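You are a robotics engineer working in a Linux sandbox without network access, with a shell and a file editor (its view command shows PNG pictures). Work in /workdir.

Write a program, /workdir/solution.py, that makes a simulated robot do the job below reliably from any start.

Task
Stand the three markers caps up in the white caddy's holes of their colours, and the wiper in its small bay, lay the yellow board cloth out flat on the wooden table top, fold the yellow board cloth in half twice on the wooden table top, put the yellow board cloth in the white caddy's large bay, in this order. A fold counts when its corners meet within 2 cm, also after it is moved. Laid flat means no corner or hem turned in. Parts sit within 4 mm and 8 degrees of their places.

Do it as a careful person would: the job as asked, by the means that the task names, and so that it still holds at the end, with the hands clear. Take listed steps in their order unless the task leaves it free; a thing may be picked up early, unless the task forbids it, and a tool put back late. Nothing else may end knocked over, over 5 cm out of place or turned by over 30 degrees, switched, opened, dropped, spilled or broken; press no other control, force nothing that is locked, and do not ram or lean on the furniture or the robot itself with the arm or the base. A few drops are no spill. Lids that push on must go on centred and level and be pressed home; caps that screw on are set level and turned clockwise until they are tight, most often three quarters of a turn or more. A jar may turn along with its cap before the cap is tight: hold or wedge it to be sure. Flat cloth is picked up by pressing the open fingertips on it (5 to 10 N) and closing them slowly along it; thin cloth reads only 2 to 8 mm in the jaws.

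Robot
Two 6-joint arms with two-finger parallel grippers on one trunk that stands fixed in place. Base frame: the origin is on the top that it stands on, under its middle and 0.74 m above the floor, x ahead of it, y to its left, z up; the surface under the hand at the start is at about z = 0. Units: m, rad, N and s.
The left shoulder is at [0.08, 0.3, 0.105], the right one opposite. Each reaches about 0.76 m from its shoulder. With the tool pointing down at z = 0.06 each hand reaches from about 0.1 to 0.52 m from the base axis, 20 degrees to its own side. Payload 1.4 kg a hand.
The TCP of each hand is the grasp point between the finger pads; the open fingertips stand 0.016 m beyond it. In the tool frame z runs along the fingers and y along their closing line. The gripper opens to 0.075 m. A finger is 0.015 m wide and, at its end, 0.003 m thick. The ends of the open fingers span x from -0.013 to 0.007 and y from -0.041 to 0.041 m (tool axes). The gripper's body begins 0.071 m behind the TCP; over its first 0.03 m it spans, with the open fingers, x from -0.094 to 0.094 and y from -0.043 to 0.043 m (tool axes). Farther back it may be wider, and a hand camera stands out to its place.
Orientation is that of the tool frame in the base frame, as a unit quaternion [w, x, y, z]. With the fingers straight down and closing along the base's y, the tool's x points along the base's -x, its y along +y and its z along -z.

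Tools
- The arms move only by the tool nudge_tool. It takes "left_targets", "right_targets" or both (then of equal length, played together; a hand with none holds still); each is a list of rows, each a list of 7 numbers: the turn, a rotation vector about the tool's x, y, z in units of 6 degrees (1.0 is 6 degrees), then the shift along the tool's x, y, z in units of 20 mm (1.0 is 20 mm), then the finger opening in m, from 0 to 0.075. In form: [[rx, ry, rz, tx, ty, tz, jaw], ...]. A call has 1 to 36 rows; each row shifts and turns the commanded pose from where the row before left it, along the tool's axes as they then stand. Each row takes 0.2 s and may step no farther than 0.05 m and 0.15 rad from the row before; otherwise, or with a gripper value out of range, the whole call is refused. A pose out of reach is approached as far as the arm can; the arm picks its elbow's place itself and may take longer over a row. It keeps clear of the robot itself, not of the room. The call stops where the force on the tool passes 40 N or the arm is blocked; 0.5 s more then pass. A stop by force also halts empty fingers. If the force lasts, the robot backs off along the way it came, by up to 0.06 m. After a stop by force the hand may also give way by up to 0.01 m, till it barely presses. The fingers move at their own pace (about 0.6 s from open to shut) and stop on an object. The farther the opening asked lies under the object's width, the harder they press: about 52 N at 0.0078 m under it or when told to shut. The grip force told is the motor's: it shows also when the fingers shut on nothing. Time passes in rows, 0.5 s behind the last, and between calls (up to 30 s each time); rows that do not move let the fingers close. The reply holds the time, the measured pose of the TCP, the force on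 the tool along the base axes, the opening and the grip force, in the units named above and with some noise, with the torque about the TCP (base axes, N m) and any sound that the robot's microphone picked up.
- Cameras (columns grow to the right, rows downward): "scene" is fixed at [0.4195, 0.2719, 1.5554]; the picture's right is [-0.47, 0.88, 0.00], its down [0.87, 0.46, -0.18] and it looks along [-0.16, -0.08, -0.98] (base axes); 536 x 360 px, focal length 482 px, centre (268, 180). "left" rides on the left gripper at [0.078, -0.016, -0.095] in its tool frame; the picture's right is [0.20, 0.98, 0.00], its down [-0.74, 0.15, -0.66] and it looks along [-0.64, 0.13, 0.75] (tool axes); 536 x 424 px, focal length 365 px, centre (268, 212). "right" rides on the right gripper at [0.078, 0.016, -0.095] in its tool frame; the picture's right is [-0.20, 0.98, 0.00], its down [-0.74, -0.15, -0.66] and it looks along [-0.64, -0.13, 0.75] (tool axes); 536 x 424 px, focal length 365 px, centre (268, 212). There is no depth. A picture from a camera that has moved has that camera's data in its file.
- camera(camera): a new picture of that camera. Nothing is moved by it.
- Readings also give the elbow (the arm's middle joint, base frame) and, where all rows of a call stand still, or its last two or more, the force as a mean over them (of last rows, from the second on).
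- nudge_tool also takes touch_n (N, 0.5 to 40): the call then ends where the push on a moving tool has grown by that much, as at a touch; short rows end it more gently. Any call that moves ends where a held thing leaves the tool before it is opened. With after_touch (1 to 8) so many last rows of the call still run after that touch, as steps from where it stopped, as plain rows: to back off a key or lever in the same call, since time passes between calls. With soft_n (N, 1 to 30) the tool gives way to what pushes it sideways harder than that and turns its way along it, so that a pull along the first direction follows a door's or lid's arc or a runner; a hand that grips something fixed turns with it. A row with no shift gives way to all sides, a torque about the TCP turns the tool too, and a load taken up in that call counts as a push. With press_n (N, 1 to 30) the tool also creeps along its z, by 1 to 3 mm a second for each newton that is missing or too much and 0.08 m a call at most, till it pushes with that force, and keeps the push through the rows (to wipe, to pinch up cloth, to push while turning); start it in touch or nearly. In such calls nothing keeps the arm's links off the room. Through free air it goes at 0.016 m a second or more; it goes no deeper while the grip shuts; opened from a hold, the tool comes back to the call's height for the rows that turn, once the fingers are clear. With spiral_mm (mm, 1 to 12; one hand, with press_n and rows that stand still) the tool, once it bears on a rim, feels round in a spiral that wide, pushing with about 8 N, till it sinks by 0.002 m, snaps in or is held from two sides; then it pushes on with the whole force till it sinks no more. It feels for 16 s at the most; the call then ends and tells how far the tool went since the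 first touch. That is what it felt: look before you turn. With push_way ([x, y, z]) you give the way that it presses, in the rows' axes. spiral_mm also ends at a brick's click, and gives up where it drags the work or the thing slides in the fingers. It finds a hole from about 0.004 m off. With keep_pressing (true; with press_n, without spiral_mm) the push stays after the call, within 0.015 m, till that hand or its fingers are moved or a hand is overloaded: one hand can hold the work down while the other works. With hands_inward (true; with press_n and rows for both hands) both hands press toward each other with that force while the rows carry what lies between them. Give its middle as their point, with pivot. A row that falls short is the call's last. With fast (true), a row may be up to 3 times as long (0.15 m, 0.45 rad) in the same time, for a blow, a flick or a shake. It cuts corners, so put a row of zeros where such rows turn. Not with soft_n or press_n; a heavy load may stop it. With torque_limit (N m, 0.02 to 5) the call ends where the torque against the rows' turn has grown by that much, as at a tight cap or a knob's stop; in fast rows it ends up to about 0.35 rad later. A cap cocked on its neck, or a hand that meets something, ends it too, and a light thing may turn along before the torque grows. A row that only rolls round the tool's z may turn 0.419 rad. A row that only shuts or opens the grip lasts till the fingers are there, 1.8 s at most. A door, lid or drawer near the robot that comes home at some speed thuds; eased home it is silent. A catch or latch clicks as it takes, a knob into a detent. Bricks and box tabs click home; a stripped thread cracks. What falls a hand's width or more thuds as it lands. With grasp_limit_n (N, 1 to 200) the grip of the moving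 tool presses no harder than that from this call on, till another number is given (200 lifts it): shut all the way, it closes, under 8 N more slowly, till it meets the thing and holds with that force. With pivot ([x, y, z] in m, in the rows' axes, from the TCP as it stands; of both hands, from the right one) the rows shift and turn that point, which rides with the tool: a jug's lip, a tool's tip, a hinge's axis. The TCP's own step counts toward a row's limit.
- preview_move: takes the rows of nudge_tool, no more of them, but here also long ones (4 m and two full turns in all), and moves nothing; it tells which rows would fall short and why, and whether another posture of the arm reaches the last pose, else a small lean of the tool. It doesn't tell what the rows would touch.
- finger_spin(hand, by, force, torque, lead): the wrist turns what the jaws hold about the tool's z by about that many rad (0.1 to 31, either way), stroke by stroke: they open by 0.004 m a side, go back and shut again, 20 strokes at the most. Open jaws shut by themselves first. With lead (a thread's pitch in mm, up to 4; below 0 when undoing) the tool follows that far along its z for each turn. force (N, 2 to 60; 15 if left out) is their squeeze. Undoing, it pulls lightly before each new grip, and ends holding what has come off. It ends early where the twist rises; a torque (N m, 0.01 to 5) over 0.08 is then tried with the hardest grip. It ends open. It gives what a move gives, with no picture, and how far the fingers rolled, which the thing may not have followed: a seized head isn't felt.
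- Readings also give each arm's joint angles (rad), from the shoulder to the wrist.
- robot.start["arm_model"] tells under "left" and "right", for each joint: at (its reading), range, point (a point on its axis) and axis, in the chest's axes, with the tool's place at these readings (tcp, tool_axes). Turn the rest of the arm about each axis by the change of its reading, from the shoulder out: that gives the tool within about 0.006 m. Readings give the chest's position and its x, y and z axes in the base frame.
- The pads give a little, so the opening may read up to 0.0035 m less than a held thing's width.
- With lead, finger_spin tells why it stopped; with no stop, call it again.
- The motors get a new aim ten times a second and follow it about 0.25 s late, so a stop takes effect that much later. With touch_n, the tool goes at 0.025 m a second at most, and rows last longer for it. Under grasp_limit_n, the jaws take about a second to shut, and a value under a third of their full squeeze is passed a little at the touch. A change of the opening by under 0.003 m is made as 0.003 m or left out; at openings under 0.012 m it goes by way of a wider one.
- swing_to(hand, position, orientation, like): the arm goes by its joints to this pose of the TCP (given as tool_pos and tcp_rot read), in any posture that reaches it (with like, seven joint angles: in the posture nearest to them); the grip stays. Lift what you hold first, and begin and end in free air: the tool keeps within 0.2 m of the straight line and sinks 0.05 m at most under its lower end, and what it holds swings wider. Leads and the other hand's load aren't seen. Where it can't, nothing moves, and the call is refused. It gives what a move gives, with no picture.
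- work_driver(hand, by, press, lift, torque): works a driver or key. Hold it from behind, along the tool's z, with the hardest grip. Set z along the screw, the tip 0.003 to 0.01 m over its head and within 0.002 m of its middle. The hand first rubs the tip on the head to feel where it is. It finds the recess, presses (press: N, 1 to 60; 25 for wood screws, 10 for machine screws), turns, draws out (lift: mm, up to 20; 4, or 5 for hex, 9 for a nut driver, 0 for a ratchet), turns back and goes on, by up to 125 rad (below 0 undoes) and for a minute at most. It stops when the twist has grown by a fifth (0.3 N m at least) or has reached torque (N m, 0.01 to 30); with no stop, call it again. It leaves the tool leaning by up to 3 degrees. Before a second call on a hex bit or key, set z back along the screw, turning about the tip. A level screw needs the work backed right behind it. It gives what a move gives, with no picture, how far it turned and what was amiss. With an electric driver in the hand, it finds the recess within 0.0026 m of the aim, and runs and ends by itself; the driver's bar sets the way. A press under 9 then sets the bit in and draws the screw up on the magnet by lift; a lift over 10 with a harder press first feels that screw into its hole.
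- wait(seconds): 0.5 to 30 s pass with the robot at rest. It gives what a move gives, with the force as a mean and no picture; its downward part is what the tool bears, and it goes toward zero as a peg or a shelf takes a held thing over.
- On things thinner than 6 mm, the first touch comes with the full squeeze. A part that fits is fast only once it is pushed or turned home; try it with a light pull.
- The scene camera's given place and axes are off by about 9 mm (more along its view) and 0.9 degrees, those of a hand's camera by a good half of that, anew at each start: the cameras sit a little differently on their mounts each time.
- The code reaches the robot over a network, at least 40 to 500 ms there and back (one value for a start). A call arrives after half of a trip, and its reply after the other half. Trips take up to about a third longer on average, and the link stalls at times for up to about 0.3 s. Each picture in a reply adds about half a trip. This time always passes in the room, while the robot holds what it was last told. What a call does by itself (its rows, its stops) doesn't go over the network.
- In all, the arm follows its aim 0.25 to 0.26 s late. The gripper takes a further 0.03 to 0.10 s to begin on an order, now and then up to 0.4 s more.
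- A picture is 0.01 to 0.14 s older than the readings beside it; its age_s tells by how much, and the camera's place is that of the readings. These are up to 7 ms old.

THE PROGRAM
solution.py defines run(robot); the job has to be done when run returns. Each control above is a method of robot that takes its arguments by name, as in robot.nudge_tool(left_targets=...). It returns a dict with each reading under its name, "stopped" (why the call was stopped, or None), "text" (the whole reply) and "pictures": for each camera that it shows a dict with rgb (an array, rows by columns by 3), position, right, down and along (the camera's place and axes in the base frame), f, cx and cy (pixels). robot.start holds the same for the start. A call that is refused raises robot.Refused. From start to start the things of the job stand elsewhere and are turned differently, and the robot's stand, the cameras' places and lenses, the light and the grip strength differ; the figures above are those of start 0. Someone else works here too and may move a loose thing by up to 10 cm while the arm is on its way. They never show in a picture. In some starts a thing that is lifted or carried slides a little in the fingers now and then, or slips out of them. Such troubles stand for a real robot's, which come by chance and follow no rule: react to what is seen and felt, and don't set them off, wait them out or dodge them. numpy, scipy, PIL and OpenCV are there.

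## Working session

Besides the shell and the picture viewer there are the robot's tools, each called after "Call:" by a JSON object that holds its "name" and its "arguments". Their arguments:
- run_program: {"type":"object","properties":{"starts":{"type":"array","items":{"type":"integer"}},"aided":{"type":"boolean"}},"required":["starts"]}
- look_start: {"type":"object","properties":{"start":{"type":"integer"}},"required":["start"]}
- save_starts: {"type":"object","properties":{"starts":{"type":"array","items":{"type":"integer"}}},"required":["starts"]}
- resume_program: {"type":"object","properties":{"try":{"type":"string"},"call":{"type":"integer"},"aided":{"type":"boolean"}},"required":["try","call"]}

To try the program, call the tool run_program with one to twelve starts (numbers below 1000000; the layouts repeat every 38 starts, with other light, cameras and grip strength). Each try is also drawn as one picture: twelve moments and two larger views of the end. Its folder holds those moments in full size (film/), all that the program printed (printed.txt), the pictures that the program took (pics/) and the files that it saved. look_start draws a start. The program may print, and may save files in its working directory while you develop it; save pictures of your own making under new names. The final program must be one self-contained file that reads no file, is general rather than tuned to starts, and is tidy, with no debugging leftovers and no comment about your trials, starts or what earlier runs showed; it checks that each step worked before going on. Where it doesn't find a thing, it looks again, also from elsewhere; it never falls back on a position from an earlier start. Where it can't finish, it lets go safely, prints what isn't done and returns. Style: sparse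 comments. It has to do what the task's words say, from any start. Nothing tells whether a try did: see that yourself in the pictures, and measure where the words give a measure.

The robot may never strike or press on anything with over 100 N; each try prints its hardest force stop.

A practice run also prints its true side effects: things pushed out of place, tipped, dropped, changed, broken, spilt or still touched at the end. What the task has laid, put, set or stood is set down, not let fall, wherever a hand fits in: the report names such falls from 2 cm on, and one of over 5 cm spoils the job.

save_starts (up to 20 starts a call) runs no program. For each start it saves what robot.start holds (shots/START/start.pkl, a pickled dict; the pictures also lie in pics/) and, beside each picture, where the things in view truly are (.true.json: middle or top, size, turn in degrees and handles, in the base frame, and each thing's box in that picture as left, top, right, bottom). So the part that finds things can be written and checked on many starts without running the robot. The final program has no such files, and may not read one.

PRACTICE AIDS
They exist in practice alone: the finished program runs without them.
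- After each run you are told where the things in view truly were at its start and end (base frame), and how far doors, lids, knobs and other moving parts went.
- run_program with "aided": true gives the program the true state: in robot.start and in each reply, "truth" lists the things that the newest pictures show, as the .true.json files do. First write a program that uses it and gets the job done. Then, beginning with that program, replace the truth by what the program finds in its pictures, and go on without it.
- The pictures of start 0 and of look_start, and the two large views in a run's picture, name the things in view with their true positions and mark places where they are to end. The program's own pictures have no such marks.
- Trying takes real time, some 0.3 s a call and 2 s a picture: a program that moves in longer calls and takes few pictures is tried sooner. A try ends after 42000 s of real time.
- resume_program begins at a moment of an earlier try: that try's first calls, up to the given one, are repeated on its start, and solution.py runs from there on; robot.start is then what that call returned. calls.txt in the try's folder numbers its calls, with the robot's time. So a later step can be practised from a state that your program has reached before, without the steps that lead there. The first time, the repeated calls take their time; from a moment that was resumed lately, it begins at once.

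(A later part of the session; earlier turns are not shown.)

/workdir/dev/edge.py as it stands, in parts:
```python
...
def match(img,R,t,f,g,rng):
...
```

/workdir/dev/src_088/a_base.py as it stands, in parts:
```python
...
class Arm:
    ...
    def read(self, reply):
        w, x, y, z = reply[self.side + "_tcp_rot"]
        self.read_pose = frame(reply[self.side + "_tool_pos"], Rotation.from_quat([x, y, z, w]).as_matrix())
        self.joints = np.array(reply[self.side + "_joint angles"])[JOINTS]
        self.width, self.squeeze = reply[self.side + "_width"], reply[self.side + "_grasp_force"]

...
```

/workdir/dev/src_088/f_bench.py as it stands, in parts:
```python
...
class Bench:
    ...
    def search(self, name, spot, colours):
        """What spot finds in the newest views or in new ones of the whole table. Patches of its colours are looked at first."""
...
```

```bash
cd /workdir && cat > dev/t99.py <<'E'
import re,sys,glob,numpy as np
def pos(l,s):
    m=re.search(s+r'\d+ \[ *(\S+) +(\S+) +(\S+?) *\]',l); return m and np.array(list(map(float,m.groups())))
for f in sorted(sum((glob.glob(f'/workdir/runs/{b}_start*/log.txt') for b in sys.argv[1:]),[])):
    L=open(f).read().splitlines(); idx=[i for i,l in enumerate(L) if l.startswith('==')]+[len(L)]
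    for a,b,c in zip(idx,idx[1:],idx[2:]):
        if not(L[a].startswith('== spread') and L[b].startswith('== lay')): continue
        P={}; st={}; sc=[]
        for l in L[a:c]:
            if l.startswith('SCOOP'): sc.append(eval(l[6:]))
            if re.match(r'\d+ t',l):
                for s in 'lr':
                    p=pos(l,' '+s)
                    if p is not None: P[s]=p-[0,0,16]
            m=re.search(r'TRUTH (hover|closed|high|measured) (\[.*)',l)
            if m and '[[' in l:
                C=np.array(eval(m[2])[0],float)
                if m[1]=='hover': st.setdefault('hover',(C,dict(P)))
                else: st[m[1]]=(C,dict(P))
        if len(st)<4 or len(st['hover'][1])<2: continue
        C,P=st['hover']; own={s:int(np.argmin(np.linalg.norm(C[:,:2]-P[s][:2],axis=1))) for s in 'lr'}
        s=[s for s in 'lr' if own[s]%2]
        if len(s)!=1 or np.linalg.norm(C[own[s[0]],:2]-P[s[0]][:2])>70: continue
        s=s[0]; k=own[s]; sg=np.array([1,1 if s=='l' else -1,1]); M=st['measured'][0]; mid=(M[0,:2]+M[2,:2])/2
        if np.linalg.norm(M[0]-M[2])<385: continue
        d=lambda t:str(((st[t][0][k]-st[t][1][s])*sg).astype(int).tolist()).ljust(16)
        print(f[14:26],s,'far ' if sc[0]['io']<0 else 'near','hover',d('hover'),'closed',d('closed'),'high',d('high'),'end z%2d in%2d'%(M[k,2],207-np.linalg.norm(M[k,:2]-mid)),[x['w'] for x in sc if x['arm']==s])
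E
python3 dev/t99.py 060 061 062 075 | sort -k3,3 -s | cut -c1-150
```

```text
060_start58/ l far  hover [23, 18, -33]    closed [33, 14, -9]     high [36, 12, -9]     end z28 in44 [1.4]
060_start59/ l far  hover [6, 31, -25]     closed [21, 21, 13]     high [14, 23, 22]     end z20 in11 [1.9]
060_start60/ l far  hover [5, 33, -11]     closed [28, 21, 11]     high [15, 32, 33]     end z 1 in 6 [1.7]
060_start60/ r far  hover [2, 40, -19]     closed [15, 32, -7]     high [33, 9, 13]      end z14 in 6 [0.7, 1.9]
060_start61/ l far  hover [7, 32, -27]     closed [24, 20, 6]      high [22, 23, 22]     end z14 in12 [1.8]
060_start61/ r far  hover [5, 33, -33]     closed [2, 12, 39]      high [-11, 17, 34]    end z 1 in17 [0.4, 1.4]
060_start61/ l far  hover [10, 33, -34]    closed [18, 21, -5]     high [27, 20, 27]     end z17 in 5 [1.8]
060_start61/ r far  hover [-3, 36, -23]    closed [-14, 28, 27]    high [-13, 32, 21]    end z 1 in43 [0.0, 1.4]
060_start61/ l far  hover [9, 39, -32]     closed [17, 39, 2]      high [7, 40, 22]      end z 7 in 6 [1.8]
060_start62/ l far  hover [8, 36, -28]     closed [17, 26, 20]     high [2, 26, 26]      end z21 in12 [1.8]
060_start62/ r far  hover [22, 20, -25]    closed [28, 22, 9]      high [14, 22, 30]     end z23 in64 [1.6]
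060_start63/ l far  hover [16, 32, -32]    closed [22, 16, 11]     high [12, 20, 46]     end z27 in22 [2.2]
060_start63/ r far  hover [13, 23, -17]    closed [24, 22, -7]     high [28, 20, 6]      end z 3 in 2 [0.7, 1.8]
060_start63/ l far  hover [10, 34, -28]    closed [25, 16, -3]     high [29, 15, 37]     end z30 in35 [1.8]
060_start63/ r far  hover [9, 30, -25]     closed [12, 12, 5]      high [23, 2, 3]       end z22 in34 [0.0, 1.4]
060_start63/ l far  hover [6, 36, -35]     closed [20, 22, -8]     high [31, 17, 16]     end z29 in36 [1.8]
060_start63/ l far  hover [5, 31, -33]     closed [12, 21, 19]     high [3, 24, 32]      end z25 in20 [2.2]
060_start64/ l far  hover [11, 32, -22]    closed [22, 17, 19]     high [6, 22, 53]      end z24 in20 [1.8]
060_start64/ r far  hover [11, 30, -27]    closed [20, 20, 12]     high [15, 19, 20]     end z15 in 8 [0.0, 1.8]
060_start64/ l far  hover [17, 36, -46]    closed [15, 20, 22]     high [-2, 27, 62]     end z14 in11 [2.1]
060_start65/ l far  hover [19, 34, -32]    closed [24, 14, 16]     high [7, 22, 24]      end z24 in13 [2.0]
060_start66/ l far  hover [22, 30, -27]    closed [33, 8, -3]      high [29, 16, -3]     end z30 in146 [1.9]
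060_start66/ l far  hover [-4, 22, -2]     closed [-18, 27, 25]    high [6, 39, -30]     end z 1 in13 [1.5]
060_start66/ r far  hover [-3, 43, -34]    closed [-4, 25, 32]     high [-12, 32, 14]    end z 4 in17 [1.9]
060_start66/ l far  hover [8, 33, -30]     closed [26, 15, -5]     high [34, 15, -8]     end z30 in46 [1.9]
060_start67/ r far  hover [-5, 32, -34]    closed [4, 28, 10]      high [8, 22, 12]      end z15 in16 [1.7]
060_start67/ l far  hover [6, 42, -31]     closed [14, 38, -2]     high [21, 32, 16]     end z24 in13 [1.7]
060_start67/ l far  hover [12, 35, -34]    closed [12, 27, 20]     high [-5, 28, 19]     end z16 in18 [2.0]
060_start67/ r far  hover [5, 19, -16]     closed [9, 20, 12]      high [2, 20, 6]       end z 8 in 7 [2.3]
060_start67/ l far  hover [14, 36, -28]    closed [0, 29, 23]      high [-12, 27, 1]     end z16 in26 [2.0]
060_start67/ r far  hover [11, 25, -15]    closed [11, 24, 17]     high [0, 23, 18]      end z 9 in 9 [2.0]
060_start68/ r far  hover [-4, 34, -35]    closed [6, 23, -2]      high [22, 10, 6]      end z25 in34 [0.7, 1.8]
060_start68/ l far  hover [5, 36, -31]     closed [21, 20, 9]      high [21, 23, 18]     end z14 in 9 [0.2, 2.0]
060_start69/ l far  hover [23, 32, -29]    closed [21, 18, 22]     high [-1, 26, 22]     end z21 in27 [2.0]
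060_start69/ r far  hover [13, 37, -30]    closed [23, 22, -3]     high [26, 13, 15]     end z14 in 6 [2.0]
060_start69/ l far  hover [13, 38, -30]    closed [10, 25, 22]     high [-2, 27, 22]     end z17 in20 [2.0]
060_start69/ r far  hover [13, 33, -32]    closed [25, 19, -2]     high [28, 11, 19]     end z19 in 6 [1.8]
060_start69/ l far  hover [14, 39, -25]    closed [26, 27, 3]      high [3, 35, 6]       end z15 in20 [1.6]
060_start69/ l far  hover [5, 34, -32]     closed [7, 29, 27]      high [-14, 28, 15]    end z 5 in11 [0.5, 1.8]
060_start69/ r far  hover [17, 27, -32]    closed [8, 23, 0]       high [8, 18, 3]       end z19 in19 [1.8]
060_start69/ l far  hover [10, 39, -23]    closed [14, 35, 14]     high [-2, 35, 3]      end z 5 in 5 [1.6]
061_start70/ l far  hover [7, 33, -28]     closed [31, 16, -5]     high [31, 22, 7]      end z18 in 9 [1.6]
061_start71/ l far  hover [18, 36, -32]    closed [19, 16, 17]     high [0, 22, 32]      end z14 in 7 [2.0]
061_start72/ l far  hover [8, 38, -29]     closed [0, 17, 26]      high [-11, 18, 18]    end z 4 in 8 [0.0, 1.6]
061_start74/ l far  hover [9, 30, -27]     closed [22, 16, 18]     high [9, 20, 19]      end z13 in 7 [1.9]
061_start74/ r far  hover [12, 20, -24]    closed [22, 10, 7]      high [6, 16, 15]      end z 1 in13 [1.6]
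061_start75/ l far  hover [6, 35, -34]     closed [0, 28, 17]      high [-7, 25, 11]     end z 2 in 9 [1.6]
061_start76/ l far  hover [10, 33, -27]    closed [18, 21, 17]     high [5, 22, 21]      end z25 in22 [1.8]
061_start77/ l far  hover [1, 19, -10]     closed [6, 35, 16]      high [-13, 7, -32]    end z 1 in48 [1.6]
061_start77/ r far  hover [14, 27, -33]    closed [18, 33, -9]     high [19, 32, -2]     end z15 in53 [0.0, 1.8]
061_start79/ l far  hover [7, 36, -32]     closed [18, 19, 14]     high [7, 20, 24]      end z22 in15 [4.6]
061_start80/ l far  hover [19, 39, -30]    closed [25, 8, 16]      high [9, 24, 24]      end z23 in16 [1.8]
061_start80/ r far  hover [12, 31, -24]    closed [6, 27, 1]       high [13, 16, 7]      end z20 in18 [0.0, 1.5]
061_start81/ l far  hover [4, 36, -25]     closed [20, 19, 15]     high [13, 23, 20]     end z15 in14 [1.9]
062_start82/ l far  hover [-16, 28, -6]    closed [6, 35, 30]      high [-34, 23, -14]   end z 1 in54 [1.8]
062_start82/ r far  hover [3, 0, -22]      closed [15, -3, -8]     high [34, 14, -7]     end z17 in10 [1.8]
062_start82/ l far  hover [32, 36, -28]    closed [35, 39, 0]      high [8, 49, 32]      end z 1 in 8 [1.8]
062_start83/ l far  hover [-7, 51, -11]    closed [-7, 60, 9]      high [-21, 38, -15]   end z 1 in43 [1.8]
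062_start83/ r far  hover [6, 33, -25]     closed [10, 26, 24]     high [0, 27, 18]      end z 9 in21 [1.8]
062_start83/ l far  hover [-5, 61, -9]     closed [0, 67, 6]       high [-41, 7, -28]    end z 1 in70 [1.8]
062_start83/ r far  hover [-4, 31, -16]    closed [15, 35, -1]     high [28, 18, 9]      end z25 in15 [0.0, 1.0]
062_start83/ r far  hover [1, 31, -28]     closed [18, 20, 12]     high [13, 19, 21]     end z22 in12 [1.8]
062_start84/ r far  hover [-4, 29, -33]    closed [0, 12, 27]      high [-9, 14, 20]     end z 6 in 5 [1.7]
062_start85/ l far  hover [16, 50, -28]    closed [37, 32, 2]      high [0, 38, 14]      end z 7 in 3 [1.6]
062_start85/ r far  hover [3, 32, -30]     closed [1, 20, 25]      high [-7, 20, 13]     end z 1 in17 [1.6]
062_start85/ r far  hover [8, 24, -29]     closed [14, 20, -1]     high [24, 8, 3]       end z23 in17 [1.8]
062_start86/ l far  hover [17, 45, -31]    closed [35, 15, 18]     high [17, 33, 21]     end z16 in 6 [2.0]
062_start86/ r far  hover [-8, 35, 0]      closed [-17, 41, 25]    high [-6, 40, -3]     end z 1 in 1 [1.5]
062_start86/ l far  hover [3, 51, -34]     closed [24, 30, 16]     high [13, 33, 22]     end z 9 in 6 [2.0]
062_start87/ r far  hover [-4, 28, -16]    closed [6, 24, 17]      high [-2, 21, 14]     end z 1 in22 [2.2]
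062_start87/ r far  hover [2, 36, -30]     closed [13, 30, -10]    high [33, 2, 0]       end z23 in21 [1.6]
062_start88/ l far  hover [12, 52, -24]    closed [30, 33, 19]     high [13, 38, 21]     end z 6 in 2 [2.0]
062_start88/ l far  hover [18, 48, -29]    closed [41, 24, -8]     high [30, 36, 2]      end z10 in 8 [2.0]
062_start89/ r far  hover [0, 33, -25]     closed [9, 30, 17]      high [5, 28, 7]       end z 1 in 2 [1.8]
062_start89/ l far  hover [10, 52, -23]    closed [0, 43, 26]      high [-18, 34, -1]    end z 2 in47 [1.4]
062_start90/ r far  hover [0, 32, -25]     closed [-11, 29, 23]    high [-10, 31, 6]     end z 1 in51 [0.6]
062_start90/ r far  hover [-19, -11, -32]  closed [-26, 0, -9]     high [22, -2, -24]    end z 3 in92 [2.2]
062_start90/ l far  hover [18, 54, -32]    closed [22, 46, -12]    high [28, 42, -2]     end z24 in17 [1.7]
062_start91/ l far  hover [15, 49, -26]    closed [29, 53, -6]     high [32, 45, -7]     end z 3 in 3 [1.6]
062_start91/ l far  hover [30, 46, -28]    closed [41, 9, 13]      high [23, 37, 19]     end z 7 in 2 [2.0]
062_start92/ l far  hover [0, 48, -25]     closed [16, 39, 0]      high [40, -6, -16]    end z16 in70 [1.8]
062_start93/ l far  hover [23, 46, -33]    closed [29, 34, -17]    high [21, 47, 0]      end z31 in29 [1.8]
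062_start93/ r far  hover [1, 33, -31]     closed [13, 24, 18]     high [8, 19, 20]      end z18 in15 [1.9]
062_start93/ l far  hover [14, 49, -32]    closed [19, 30, 27]     high [4, 35, 26]      end z14 in13 [1.9]
062_start93/ r far  hover [4, 31, -24]     closed [21, 17, 14]     high [13, 13, 26]     end z17 in11 [1.9]
075_start100 r far  hover [-13, 27, -14]   closed [-24, 20, 11]    high [-12, 8, -6]     end z 1 in23 [1.8]
075_start100 l far  hover [-3, 41, -23]    closed [-6, 45, 3]      high [-3, 34, -12]    end z 1 in39 [1.8]
075_start100 l far  hover [12, 18, -22]    closed [0, 14, 10]      high [-2, 11, -1]     end z 3 in29 [0.0, 2.4]
075_start101 l far  hover [4, 33, -32]     closed [20, 24, -1]     high [20, 24, 32]     end z12 in14 [1.4]
075_start101 r far  hover [-1, 36, -30]    closed [-1, 28, 23]     high [-6, 28, 10]     end z 1 in 1 [1.6]
075_start102 l far  hover [13, 33, -30]    closed [21, 8, 17]      high [17, 16, 32]     end z18 in 7 [2.0]
075_start103 r far  hover [4, 20, -33]     closed [8, 16, -5]      high [21, 10, 1]      end z19 in16 [1.5]
075_start103 l far  hover [7, 34, -29]     closed [15, 26, 8]      high [12, 23, 15]     end z11 in17 [1.9]
075_start104 l far  hover [12, 22, -25]    closed [17, 27, 19]     high [5, 28, -8]      end z 2 in 2 [1.8]
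075_start104 r far  hover [11, 33, -23]    closed [6, 18, 27]      high [-7, 22, 20]     end z 6 in 5 [1.8]
075_start104 l far  hover [14, 26, -33]    closed [24, 16, 1]      high [20, 21, -22]    end z16 in17 [1.8]
075_start105 l far  hover [6, 12, -3]      closed [3, 12, 27]      high [-11, 12, 21]    end z 1 in 4 [1.8]
075_start105 l far  hover [-4, 26, -17]    closed [15, 10, 19]     high [7, 16, 27]      end z 9 in 5 [2.0]
075_start105 r far  hover [5, 30, -33]     closed [16, 17, 13]     high [9, 18, 22]      end z 7 in13 [2.0]
075_start105 r far  hover [0, 32, -22]     closed [-12, 19, 31]    high [-21, 16, 10]    end z 1 in33 [1.8]
075_start105 l far  hover [6, 41, -33]     closed [7, 37, 16]      high [-5, 34, 9]      end z 1 in10 [0.4]
075_start105 r far  hover [1, 36, -19]     closed [-13, 15, 30]    high [-18, 15, 7]     end z 1 in18 [1.8]
075_start105 l far  hover [1, 30, -12]     closed [-3, 39, 16]     high [-10, 35, 5]     end z 1 in 2 [1.8]
075_start94/ r far  hover [17, 30, -26]    closed [14, 23, 11]     high [2, 23, 6]       end z22 in16 [1.8]
075_start94/ l far  hover [13, 37, -30]    closed [32, 12, 13]     high [16, 34, 16]     end z10 in 4 [1.6]
075_start94/ l far  hover [4, 33, -26]     closed [25, 10, -3]     high [25, 13, 17]     end z22 in15 [1.6]
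075_start94/ r far  hover [16, 28, -24]    closed [19, 10, 16]     high [9, 15, 22]      end z 4 in65 [1.8]
075_start94/ l far  hover [12, 31, -23]    closed [11, 21, 14]     high [13, 26, 8]      end z 2 in 7 [1.6]
075_start95/ l far  hover [9, 30, -29]     closed [10, 22, 20]     high [3, 24, 18]      end z15 in 8 [1.9]
075_start96/ r far  hover [13, 41, -15]    closed [12, 47, 17]     high [-5, 38, -5]     end z 1 in 4 [1.6]
075_start96/ r far  hover [-2, 41, -30]    closed [22, 30, 17]     high [13, 27, 28]     end z14 in 8 [2.0]
075_start96/ r far  hover [-2, 45, -29]    closed [13, 34, 27]     high [-9, 35, 15]     end z11 in 7 [1.8]
075_start97/ r far  hover [-4, 33, -27]    closed [1, 2, 29]       high [-13, 8, 22]     end z 1 in 1 [1.6]
075_start97/ l far  hover [10, 37, -24]    closed [9, 29, 21]      high [-8, 28, 4]      end z 3 in 3 [1.6]
075_start97/ l far  hover [16, 33, -32]    closed [26, 30, 4]      high [20, 36, 6]      end z 3 in 2 [1.3]
075_start97/ l far  hover [12, 34, -31]    closed [23, 15, 11]     high [12, 22, 20]     end z19 in 9 [1.9]
075_start97/ r far  hover [12, 19, -38]    closed [-3, 23, -1]     high [9, 14, 6]       end z15 in23 [2.6]
075_start98/ l far  hover [10, 36, -28]    closed [20, 22, 15]     high [10, 26, 27]     end z14 in15 [2.1]
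075_start98/ r far  hover [6, 36, -30]     closed [9, 26, 21]      high [5, 25, 13]      end z12 in 9 [2.1]
075_start98/ l far  hover [2, 35, -32]     closed [21, 24, -14]    high [17, 36, 6]      end z 4 in 4 [1.4]
075_start99/ l far  hover [10, 34, -25]    closed [12, 31, 15]     high [4, 31, 20]      end z 5 in 4 [1.8]
075_start99/ l far  hover [9, 38, -32]     closed [25, 23, 3]      high [20, 26, 14]     end z30 in22 [1.8]
075_start99/ r far  hover [7, 27, -32]     closed [0, 21, 22]      high [-10, 21, 31]    end z14 in 3 [1.8]
060_start61/ l near hover [-1, 34, -28]    closed [-14, 23, -7]    high [0, -1, 8]       end z 1 in-1 [1.8]
060_start62/ r near hover [14, 56, -9]     closed [-5, 61, -4]     high [13, 40, -12]    end z36 in58 [2.1]
060_start65/ l near hover [-5, 36, -7]     closed [-18, 33, 11]    high [-26, 4, -3]     end z15 in14 [2.0]
060_start65/ l near hover [-4, 43, -19]    closed [-24, 38, 8]     high [-26, 8, -3]     end z14 in11 [2.0]
061_start70/ r near hover [2, 48, -23]     closed [6, 55, 16]      high [10, 47, 2]      end z12 in20 [2.3]
061_start75/ r near hover [18, 34, -16]    closed [21, 35, 1]      high [35, 21, 5]      end z18 in74 [1.8]
061_start77/ r near hover [-6, 38, -27]    closed [-12, 23, 19]    high [-14, 23, 1]     end z 9 in 3 [2.1]
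062_start82/ l near hover [22, 65, -29]    closed [16, 64, -25]    high [-25, -4, -63]   end z 1 in96 [1.8]
062_start83/ r near hover [-22, 26, -12]   closed [-1, 3, 30]      high [-17, 12, 27]    end z 4 in 4 [2.4]
062_start83/ r near hover [-10, 33, -25]   closed [-20, 22, -13]   high [8, 27, -15]     end z 3 in 3 [1.8]
062_start83/ r near hover [-4, 34, -28]    closed [-10, 32, 13]    high [1, 31, 5]       end z 1 in 0 [1.8]
062_start83/ r near hover [-3, 33, -35]    closed [1, 32, 19]      high [-4, 33, 10]     end z 6 in 6 [1.8]
062_start86/ l near hover [-6, 46, -29]    closed [-16, 49, 2]     high [-32, 6, -17]    end z 2 in 5 [1.0]
062_start87/ r near hover [-8, 33, -24]    closed [-15, 22, 8]     high [-12, 28, -13]   end z 1 in28 [1.6]
062_start89/ l near hover [3, 25, -30]     closed [-4, 18, -26]    high [-11, -9, -56]   end z 1 in104 [1.3]
062_start93/ r near hover [-17, 29, -16]   closed [-18, 18, 16]    high [-16, 0, -9]     end z 2 in14 [2.6]
075_start100 l near hover [-14, 10, -29]   closed [2, 14, 1]       high [0, 11, -25]     end z 4 in46 [2.4]
075_start104 l near hover [1, 30, -14]     closed [-3, 36, 22]     high [-8, 31, -17]    end z 8 in-5 [1.8]
075_start104 l near hover [-2, 28, -24]    closed [3, 36, 18]      high [-1, 34, -14]    end z11 in 0 [1.8]
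075_start94/ r near hover [1, 7, -32]      closed [-17, 12, -17]   high [-6, -3, -35]    end z 1 in76 [1.8]
075_start98/ l near hover [-6, 33, -26]    closed [-21, 28, 9]     high [-16, 5, 14]     end z10 in13 [1.8]
075_start98/ r near hover [-8, 32, -24]    closed [-8, 36, 19]     high [-6, 26, -5]     end z 9 in 5 [1.8]
075_start99/ l near hover [-10, 40, -50]   closed [-5, 45, 13]     high [-9, 39, 20]     end z 1 in 0 [1.8]
```

```bash
cd /workdir; ls; wc -l dev/src/*; cat dev/build.sh
```

```text
__pycache__
dev
log.txt
pics
runs
shots
solution.py
start0
view
   232 dev/src/a_base.py
   172 dev/src/b_motion.py
   231 dev/src/c_vision.py
   233 dev/src/d_things.py
    67 dev/src/e_calibration.py
   106 dev/src/f_bench.py
   259 dev/src/g_parts.py
   145 dev/src/h_outline.py
   420 dev/src/i_hands.py
   291 dev/src/j_cloth.py
    19 dev/src/k_main.py
  2175 total
#!/bin/bash
cd /workdir
cat dev/src/*.py > dev/lib.py
if [ -n "$1" ]; then cat dev/lib.py "${@/#/dev/}" > solution.py; else cp dev/lib.py solution.py; fi
python3 -m py_compile solution.py
```

```bash
cd /workdir; cat dev/src/j_cloth*
```

```text
AHEAD, LEFT = heading(0), heading(np.pi / 2)
HEM_INSET, HEM_LEAN = 0.045, rad(17)
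CORNERS_APART, PASSES = 0.015, 220


def square_at(middle, depth=CLOTH_SIDE, width=CLOTH_SIDE):
    return [middle + AHEAD * x * depth / 2 + LEFT * y * width / 2 for x, y in ((-1, 1), (-1, -1), (1, -1), (1, 1))]


class Cloth:
    """Spreads, folds and stows the cloth."""

    def __init__(self, bench):
        self.bench, self.body, self.hands = bench, bench.body, Hands(bench)
        self.left, self.right = bench.left, bench.right
        self.spot, self.table_edge, self.looks, self.shares = None, None, [], []
        self.folds, self.is_smooth, self.smoothings, self.slides, self.setbacks = 0, False, 0, 0, 0
        self.sides = cycle(rad([0, -50, 40]))

    def find_spot(self):
        """Picks the free place, before both arms and at the table's far edge, where the cloth is to lie."""
        views = self.hands.look_at({self.left: np.array([0.42, 0.2, 0]), self.right: np.array([0.3, -0.06, 0])})
        bare, ranges = top_view(views, ["wood", "yellow"], 0.0)
        blocked = cv2.morphologyEx(np.uint8((bare < 0.5) & (ranges < 2)), cv2.MORPH_OPEN, np.ones((5, 5), np.uint8)) > 0
        beyond = np.where(blocked & (TABLE.x > 0.35), TABLE.x, 0.5).min(1)
        self.table_edge = float(np.median(beyond[np.abs(TABLE.y[:, 0] - 0.15) < 0.1]))
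        x = self.table_edge - 0.017 - CLOTH_SIDE / 2
        clutter = TABLE.y[blocked & (np.abs(TABLE.x - x) < CLOTH_SIDE / 2) & (TABLE.y < 0.02)]
        self.spot = np.array([x, max(0.1, clutter.max(initial=-1) + 0.012 + CLOTH_SIDE / 2), 0])

    def lay(self, span, turning, aside=0.0, draw=0.025):
        """Lets the cloth hang from both hands and draws it over the table's edge onto its spot; from higher up, it comes nearer."""
        hands, left, right, (x, y, _) = self.hands, self.left, self.right, self.spot + aside * LEFT
        start, line = (tips_of(left) + tips_of(right)) / 2, bearing(tips_of(left) - tips_of(right))
        yaws = {arm: yaw_of(arm) + (np.pi / 2 - line) * (arm in turning) for arm in (left, right)}
        out, near = self.table_edge + 0.055, x - CLOTH_SIDE / 2 + 0.018
        span = max(span, 0.175)
        lean = HEM_LEAN + 3.5 * max(0.205 - span, 0)

        def abreast(*middles):
            return {arm: [(middle + sign * LEFT * span / 2, yaws[arm], toward(-sign * LEFT, lean)) for middle in middles]
                    for arm, sign in ((left, 1), (right, -1))}

        halfway = heading((line + np.pi / 2) / 2) * span / 2
        lifts = {arm: [(at_height(start + sign * halfway, 0.16), yaw_of(arm), toward(-sign * unit(halfway), lean))]
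                 for arm, sign in ((left, 1), (right, -1))}
        hands.carry({arm: lifts[arm] + route for arm, route in abreast((0.42, y, 0.34)).items()}, 0.2)
        if max(left.width, right.width) < 0.00115:
            raise Setback("the cloth is held too weakly to hang beyond the table")
        hands.carry(abreast((out, y, 0.34)), 0.2)
        hands.carry(abreast((out, y, 0.17), (near + max(0.055 - draw, 0), y, draw), (near, y, 0.012)), 0.2)
        hands.let_go([left, right], 0.034, -0.008 * AHEAD)

    def hindrance(self, points):
        """How far each point is from where the left hand can easily take cloth: in reach, off the caddy's walls and the markers."""
        reach, local = np.linalg.norm(points - self.left.base, axis=1), apply(inverse(self.bench.caddy), points)[:, :2]
        room = np.maximum(BAY_HALF - np.abs(local - LARGE_BAY[:2]).max(1), (np.abs(local) - CADDY_HALF).max(1))
        flaws = [0.17 - reach, reach - 0.42, points[:, 0] - self.table_edge + 0.03, 5 * (0.045 - room)]
        flaws += [0.17 - np.linalg.norm(points[:, :2] - post[:2], axis=1) for post in self.body.posts]
        return np.maximum(flaws, 0).sum(0)

    def take_hold(self, outline, quad):
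        """Takes loose cloth by its outline, on another side each time, and folded cloth by its top layer."""
        if self.folds or distance(outline.points.mean(0), self.bay()) < 0.12:
            depths = cv2.distanceTransform(outline.mask, cv2.DIST_L2, 3) * TABLE.step
            points = np.stack([TABLE.x, TABLE.y, 0 * TABLE.x], 2)[depths > 0.7 * min(depths.max(), 0.04)]
            offsets = np.linalg.norm(points - quad.on_side(1, 0.047) - 0.03 * quad.inward[1], axis=1)
            self.hands.pluck(self.left, at_height(points[np.argmin(offsets + 2 * self.hindrance(points))], 0.008))
        else:
            points = outline.points
            best = int(np.argmax(points @ heading(next(self.sides))))
            steps = np.abs(wrap(np.arange(len(points)) - best - 40 * (outline.share > 0.45), len(points)))
            index = int(np.argmin(steps * TABLE.step + 10 * self.hindrance(points)))
            self.hands.scoop({self.left: Grasp(points[index], outline.inward(index), 0.028, tilt=rad(3.5))})

    def unfurl(self, outline, quad):
        """Hung from any point, the cloth ends in a corner; hung from both of them, in a corner next to that one."""
        hands, left, right, (x, y, _) = self.hands, self.left, self.right, self.spot
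        self.body.park(right)
        try:
            self.take_hold(outline, quad)
        finally:
            self.folds, self.shares = 0, []
        top = self.spot + [0.025, 0, 0.6]
        hands.carry({left: [(at_height(tips_of(left), 0.25), yaw_of(left), UPRIGHT), (top, bearing(top - left.base), UPRIGHT)]}, 0.22)
        hands.catch(right, tips_of(left))
        reach, out = heading(rad(80)) * min(distance(tips_of(left), tips_of(right)) - 0.03, 0.3) / 2, self.table_edge + 0.07
        for middles in ([(x + 0.1, y + 0.07, 0.34), (out, y + 0.06, 0.32)], [(out, y + 0.06, 0.16), (x - 0.11, y + 0.08, 0.03)]):
            hands.carry({left: [(middle + reach, 0.0, UPRIGHT) for middle in middles],
                         right: [(middle - reach, rad(80), toward(heading(1.2), rad(25))) for middle in middles]}, 0.2)
        hands.let_go([left])
        third = hands.find_tip(left, np.cross(unit(reach), UP), np.array([x + 0.08, y + 0.04, 0]))
        hem = max(third.edges, key=lambda edge: edge @ (tips_of(right) - third.tip))
        hands.scoop({left: Grasp(third.tip + 0.04 * hem, unit(third.inward - hem * (third.inward @ hem)))})
        self.lay(min(distance(tips_of(left), tips_of(right)) + 0.01, CLOTH_SIDE - 0.07), [left], 0.015, 0.09)

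    def hem_grasps(self, quad, side):
        """Both hands on the near or the far hem, away from its corners so that these stay flat."""
        return {arm: Grasp(quad.on_side(side, sign * HEM_INSET), quad.inward[side], yaw=bearing(sign * quad.along[side]), lean=HEM_LEAN)
                for arm, sign in ((self.left, 1 - side), (self.right, side - 1))}

    def spread(self, outline, quad):
        """Lays the cloth anew from its better hem or, if it is bunched or that doesn't help, from scratch."""
        flaws = {side: abs(quad.lengths[side] - CLOTH_SIDE) + quad.dents[side] + 0.01 * (side == 0) for side in (0, 2)}
        sides = [side for side in sorted(flaws, key=flaws.get) if flaws[side] < 0.08
                 and all(0.168 < grasp.point[0] < self.table_edge - 0.012 for grasp in self.hem_grasps(quad, side).values())]
        needed, self.is_smooth = min(self.shares[-1] + 0.03, 0.9) if self.shares else 0.52, False
        if sides and not self.folds and quad.share > needed and self.setbacks < 3 and len(self.shares) < 6:
            side = sides[self.setbacks % len(sides)]
            self.hands.scoop(self.hem_grasps(quad, side))
            span = max(distance(tips_of(self.left), tips_of(self.right)), min(quad.lengths[side], CLOTH_SIDE) - 2 * HEM_INSET)
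            self.lay(span, [self.left, self.right])
            self.shares.append(quad.share)
        else:
            self.unfurl(outline, quad)

    def stretch(self, corners, way, z, pulls=None):
        """Pats down the corners of a hem, pulls it along if asked, and strokes it out to them.
        Each arm has a corner and the way out to it."""
        self.hands.pat({arm: (corner - 0.011 * (out + way), unit(out + way)) for arm, (corner, out) in corners.items()}, z)
        self.hands.touch({arm: (corner - 0.06 * out - 0.014 * way, way) for arm, (corner, out) in corners.items()}, z)
        self.hands.stroke({arm: [pulls[arm] if pulls else STILL, 0.058 * out] for arm, (_, out) in corners.items()})

    def smooth(self, quad):
        """Pulls the open cloth square onto its spot and smooths its near hem."""
        grasps, skew = self.hem_grasps(quad, 0), bearing(quad.inward[0] - quad.inward[2])
        self.is_smooth, self.smoothings = True, self.smoothings + 1
        self.left.jaw = self.right.jaw = 0.004
        self.body.travel({arm: first_in_reach(arm, grasp.poses(arm), 0.04) @ BACKED for arm, grasp in grasps.items()})
        points = np.array([grasp.point for grasp in grasps.values()])
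        pulls = self.spot + (points - quad.corners.mean(0)) @ rot(skew * UP) - points
        pulls[:, 0] = np.maximum(pulls[:, 0] - max(pulls[:, 0].max(), 0), np.minimum(0.178 - points[:, 0], 0))
        pulls[:, 1] = np.clip(pulls[:, 1].mean(), -0.015, 0.015)
        self.stretch({self.left: (quad.corners[0], -quad.along[0]), self.right: (quad.corners[1], quad.along[0])},
                     -quad.inward[0], 0.002, dict(zip(grasps, pulls)))

    def fold_over(self, quad, side, grasps, z, peak, overhang):
        """Lays this side on the opposite one. The hem comes to lie beyond the fingertips, which stop short by that.
        Returns the way that it went and, for each arm, the corner and the way out to it."""
        hands, way, along = self.hands, unit(quad.inward[side] - quad.inward[side - 2]), -quad.along[side - 2]
        insets = {arm: (grasp.point - quad.corners[side + (arm is self.right)]) @ quad.along[side] for arm, grasp in grasps.items()}
        outs = {arm: -along * np.sign(inset) for arm, inset in insets.items()}
        corners = {arm: quad.corners[side - 1 - (arm is self.right)] for arm in grasps}
        yaws = {arm: yaw_of(arm) for arm in grasps}

        def swing(*places):
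            ends = {arm: corners[arm] + along * insets[arm] - way * overhang[0] - outs[arm] * overhang[1] for arm in grasps}
            hands.carry({arm: [(grasp.point + (ends[arm] - grasp.point) * share + min(height, peak) * UP, yaws[arm],
                                toward(-outs[arm], grasp.lean)) for share, height in places] for arm, grasp in grasps.items()}, 0.13)

        swing((0.26, 0.072), (0.5, 0.1), (0.72, 0.078))
        for places in ([(0.95, 0.033), (1.0, 0.011)], [(1.0, 0.011)]):
            corners = {arm: hands.sight(arm, corners[arm], way, outs[arm], z) for arm in grasps}
            swing(*places)
        hands.let_go(list(grasps), aside=0.012 * way)
        return {arm: (corners[arm], outs[arm]) for arm in grasps}, way

    def fold_once(self, quad):
        """Lays the near half on the far half. A missed grasp rucks the hem, which then has to be smoothed anew."""
        grasps, self.is_smooth = self.hem_grasps(quad, 0), False
        self.hands.scoop(grasps, tries=1)
        corners, way = self.fold_over(quad, 0, grasps, 0.002, 0.08, (0.015, 0))
        self.folds, self.smoothings, self.looks = 1, 0, list(quad.corners[2:] - 0.08 * AHEAD)
        self.stretch(corners, way, 0.004)

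    def fold_again(self, strip):
        """Lays the left half on the right half."""
        self.hands.pin(self.right, strip.corners.mean(0) - 0.01 * LEFT)
        grasp = self.hands.shovel(self.left, strip, 2, 0.065, 0.03, self.right)
        self.body.park(self.right)
        self.fold_over(strip, 3, {self.left: grasp}, 0.004, 0.045, (grasp.depth - 0.005, 0.003))
        self.folds, self.slides, self.is_smooth, self.looks = 2, 0, False, [strip.corners[2] - 0.07 * AHEAD + 0.04 * LEFT]

    def flatten(self, packet):
        """Pats down the open corner of the folded cloth."""
        self.is_smooth, self.looks, self.left.jaw = True, [packet.corners[2] - 0.07 * AHEAD + 0.04 * LEFT], 0.004
        self.body.park(self.right)
        self.body.travel({self.left: self.left.within_reach(pointing(packet.corners.mean(0) + 0.07 * UP, 0.0))})
        inward = packet.inward[1] + packet.inward[2]
        self.hands.pat({self.left: (packet.corners[2] + 0.011 * inward, -unit(inward))}, 0.008)

    def stow(self, packet):
        """Draws the folded cloth by its spine over the rim and into the bay."""
        hands, arm = self.hands, self.left
        self.body.park(self.right)
        self.bench.caddy_in(self.bench.look_over(arm, apply(self.bench.caddy, LARGE_BAY), back=0.13))
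        bay, across = self.bay() - 0.011 * AHEAD, self.bench.caddy[:3, 1]
        hands.shovel(arm, packet, 4, packet.lengths[3] / 2, -0.04)
        way = across * np.sign(across[1])
        yaw = yaw_of(arm) + wrap(bearing(way) - bearing(-packet.inward[3]))
        hands.carry({arm: [(bay + way * s + z * UP, yaw, UPRIGHT) for s, z in ((-0.25, 0.04), (-0.13, 0.06), (-0.03, 0.06))]})
        hands.carry({arm: [(bay + way * s + z * UP, yaw, UPRIGHT) for s, z in ((0.016, 0.04), (0.034, 0.018))]}, 0.08)
        hands.let_go([arm], 0.03)
        self.looks = [bay]

    def slide(self, middle):
        """Draws the folded cloth to the middle of the bay under one fingertip, which shifts no layer."""
        arm, step = self.left, self.bay() + 0.007 * (LEFT - AHEAD) - middle
        self.slides, self.looks, arm.jaw = self.slides + 1, [self.bay()], 0.004
        self.body.travel({arm: arm.within_reach(pointing(middle + 0.075 * UP, bearing(middle - arm.base)), margin=0.1)})
        self.hands.touch({arm: (middle, STILL)}, 0.012)
        self.hands.stroke({arm: [step + 0.006 * unit(step)]})

    def bay(self):
        return at_height(apply(self.bench.caddy, LARGE_BAY), 0)

    def room_in_bay(self, points):
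        return BAY_HALF - np.abs(apply(inverse(self.bench.caddy), points) - LARGE_BAY)[..., :2].max()

    def corners_meet(self, arm, quad, corner, turns=(0,)):
        """Whether close looks, from these sides, show the layers' corners together."""
        point, inward = at_height(quad.corners[corner], 0.006), unit(quad.inward[corner] + quad.inward[corner - 1])
        views = (self.hands.peer(arm, point, rot(rad(turn) * UP) @ inward) for turn in turns)
        return all(corner_spread(view, point, inward, 0.0035 * self.folds) < CORNERS_APART for view in views)

    def set_down(self):
        """Draws whatever is still held onto the table, by one hand, and takes the hands off it."""
        other, arm = sorted((self.right, self.left), key=lambda arm: (holds_cloth(arm), arm.jaw == 0))
        x, y, z = tips_of(arm)
        if arm.jaw == 0 and z > (0.03 if y < 0.45 else 0.07):
            over, end = (min(x, self.spot[0]), self.spot[1], z), self.spot + [-0.11, 0, 0.04]
            with suppress(Setback):
                self.body.grip({other: 0.03})
                self.body.park(other)
            try:
                self.hands.carry({arm: [(point, yaw_of(arm), UPRIGHT) for point in (over, end)]})
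            except Setback:
                with suppress(Setback):
                    self.body.travel({arm: arm.within_reach(pointing(end + TIP * UP, bearing(end - arm.base)))}, 0.15)
        with suppress(Setback):
            self.hands.let_go([arm, other])

    def put_away(self):
        self.find_spot()
        for _ in range(PASSES):
            try:
                if self.advance():
                    return
                self.setbacks = 0
            except Setback:
                self.setbacks += 1
                self.set_down()
        raise Failed("the cloth could not be folded and put away")

    def advance(self):
        """Measures the cloth and takes the step that its shape calls for. A bad fold is undone. True once the job is done."""
        looks, self.looks = self.looks, square_at(self.spot - 0.03 * AHEAD, 0.23, 0.26)
        outline = self.hands.measure(looks, (0.002, 0.004, 0.008)[self.folds], -0.1 if self.folds else 0.08)
        quad, middle, folds = outline.quad(AHEAD), outline.points.mean(0), self.folds * (self.setbacks < 3)
        is_stowed = folds == 2 and outline.share > 0.18 and self.room_in_bay(outline.points) > -0.008
        is_in_sight = is_stowed and (self.room_in_bay(quad.corners[2]) > 0.012 or self.slides >= 2)
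        if is_in_sight and self.corners_meet(self.left, quad, 2, (-12, 12)):
            return True
        if folds == 2 and not is_in_sight and self.room_in_bay(middle) > 0.045 and self.slides < 3:
            self.slide(middle)
        elif folds == 2 and middle[1] < 0.23 and self.is_packet(quad):
            self.stow(quad)
        elif folds == 2 and middle[1] < 0.23 and not self.is_smooth and quad.measures(CLOTH_SIDE / 2, CLOTH_SIDE / 2, 0.03, 0.03):
            self.flatten(quad)
        elif folds and self.is_strip(quad):
            self.fold_again(quad)
        elif self.is_smooth and self.is_flat(quad) and self.is_handy(quad):
            self.fold_once(quad)
        elif not self.is_smooth and self.is_open(quad) and self.is_handy(quad):
            self.smooth(quad)
        else:
            self.spread(outline, quad)
        return False

    def is_packet(self, quad):
        return quad.measures(CLOTH_SIDE / 2, CLOTH_SIDE / 2, 0.025, 0.022) and self.corners_meet(self.right, quad, 2)

    def is_strip(self, quad):
        """A hem that is shorter than the fold is rucked or has a corner turned in."""
        return (quad.measures(CLOTH_SIDE / 2, CLOTH_SIDE, 0.018, 0.022) and quad.lengths[2] > quad.lengths[0] - 0.011
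                and self.corners_meet(self.left, quad, 3) and self.corners_meet(self.right, quad, 2))

    def is_open(self, quad):
        return quad.measures(CLOTH_SIDE, CLOTH_SIDE, 0.045, 0.03) and quad.share > 0.92

    def is_flat(self, quad):
        """The demands ease a little once the cloth has been smoothed several times in vain."""
        ease = min(1 + 0.08 * max(self.smoothings - 3, 0), 1.5)
        return (quad.measures(CLOTH_SIDE - 0.003, CLOTH_SIDE - 0.003, 0.012 * ease, 0.011 * ease) and quad.share > 0.92
                and quad.blunts.max() < 0.0105 * ease and quad.skews.max() < rad(3.5) * ease)

    def is_handy(self, quad):
        xs = quad.corners[:, 0]
        return np.abs(quad.corners - square_at(self.spot)).max() < 0.065 and xs.min() > 0.166 and xs.max() < self.table_edge + 0.012
```

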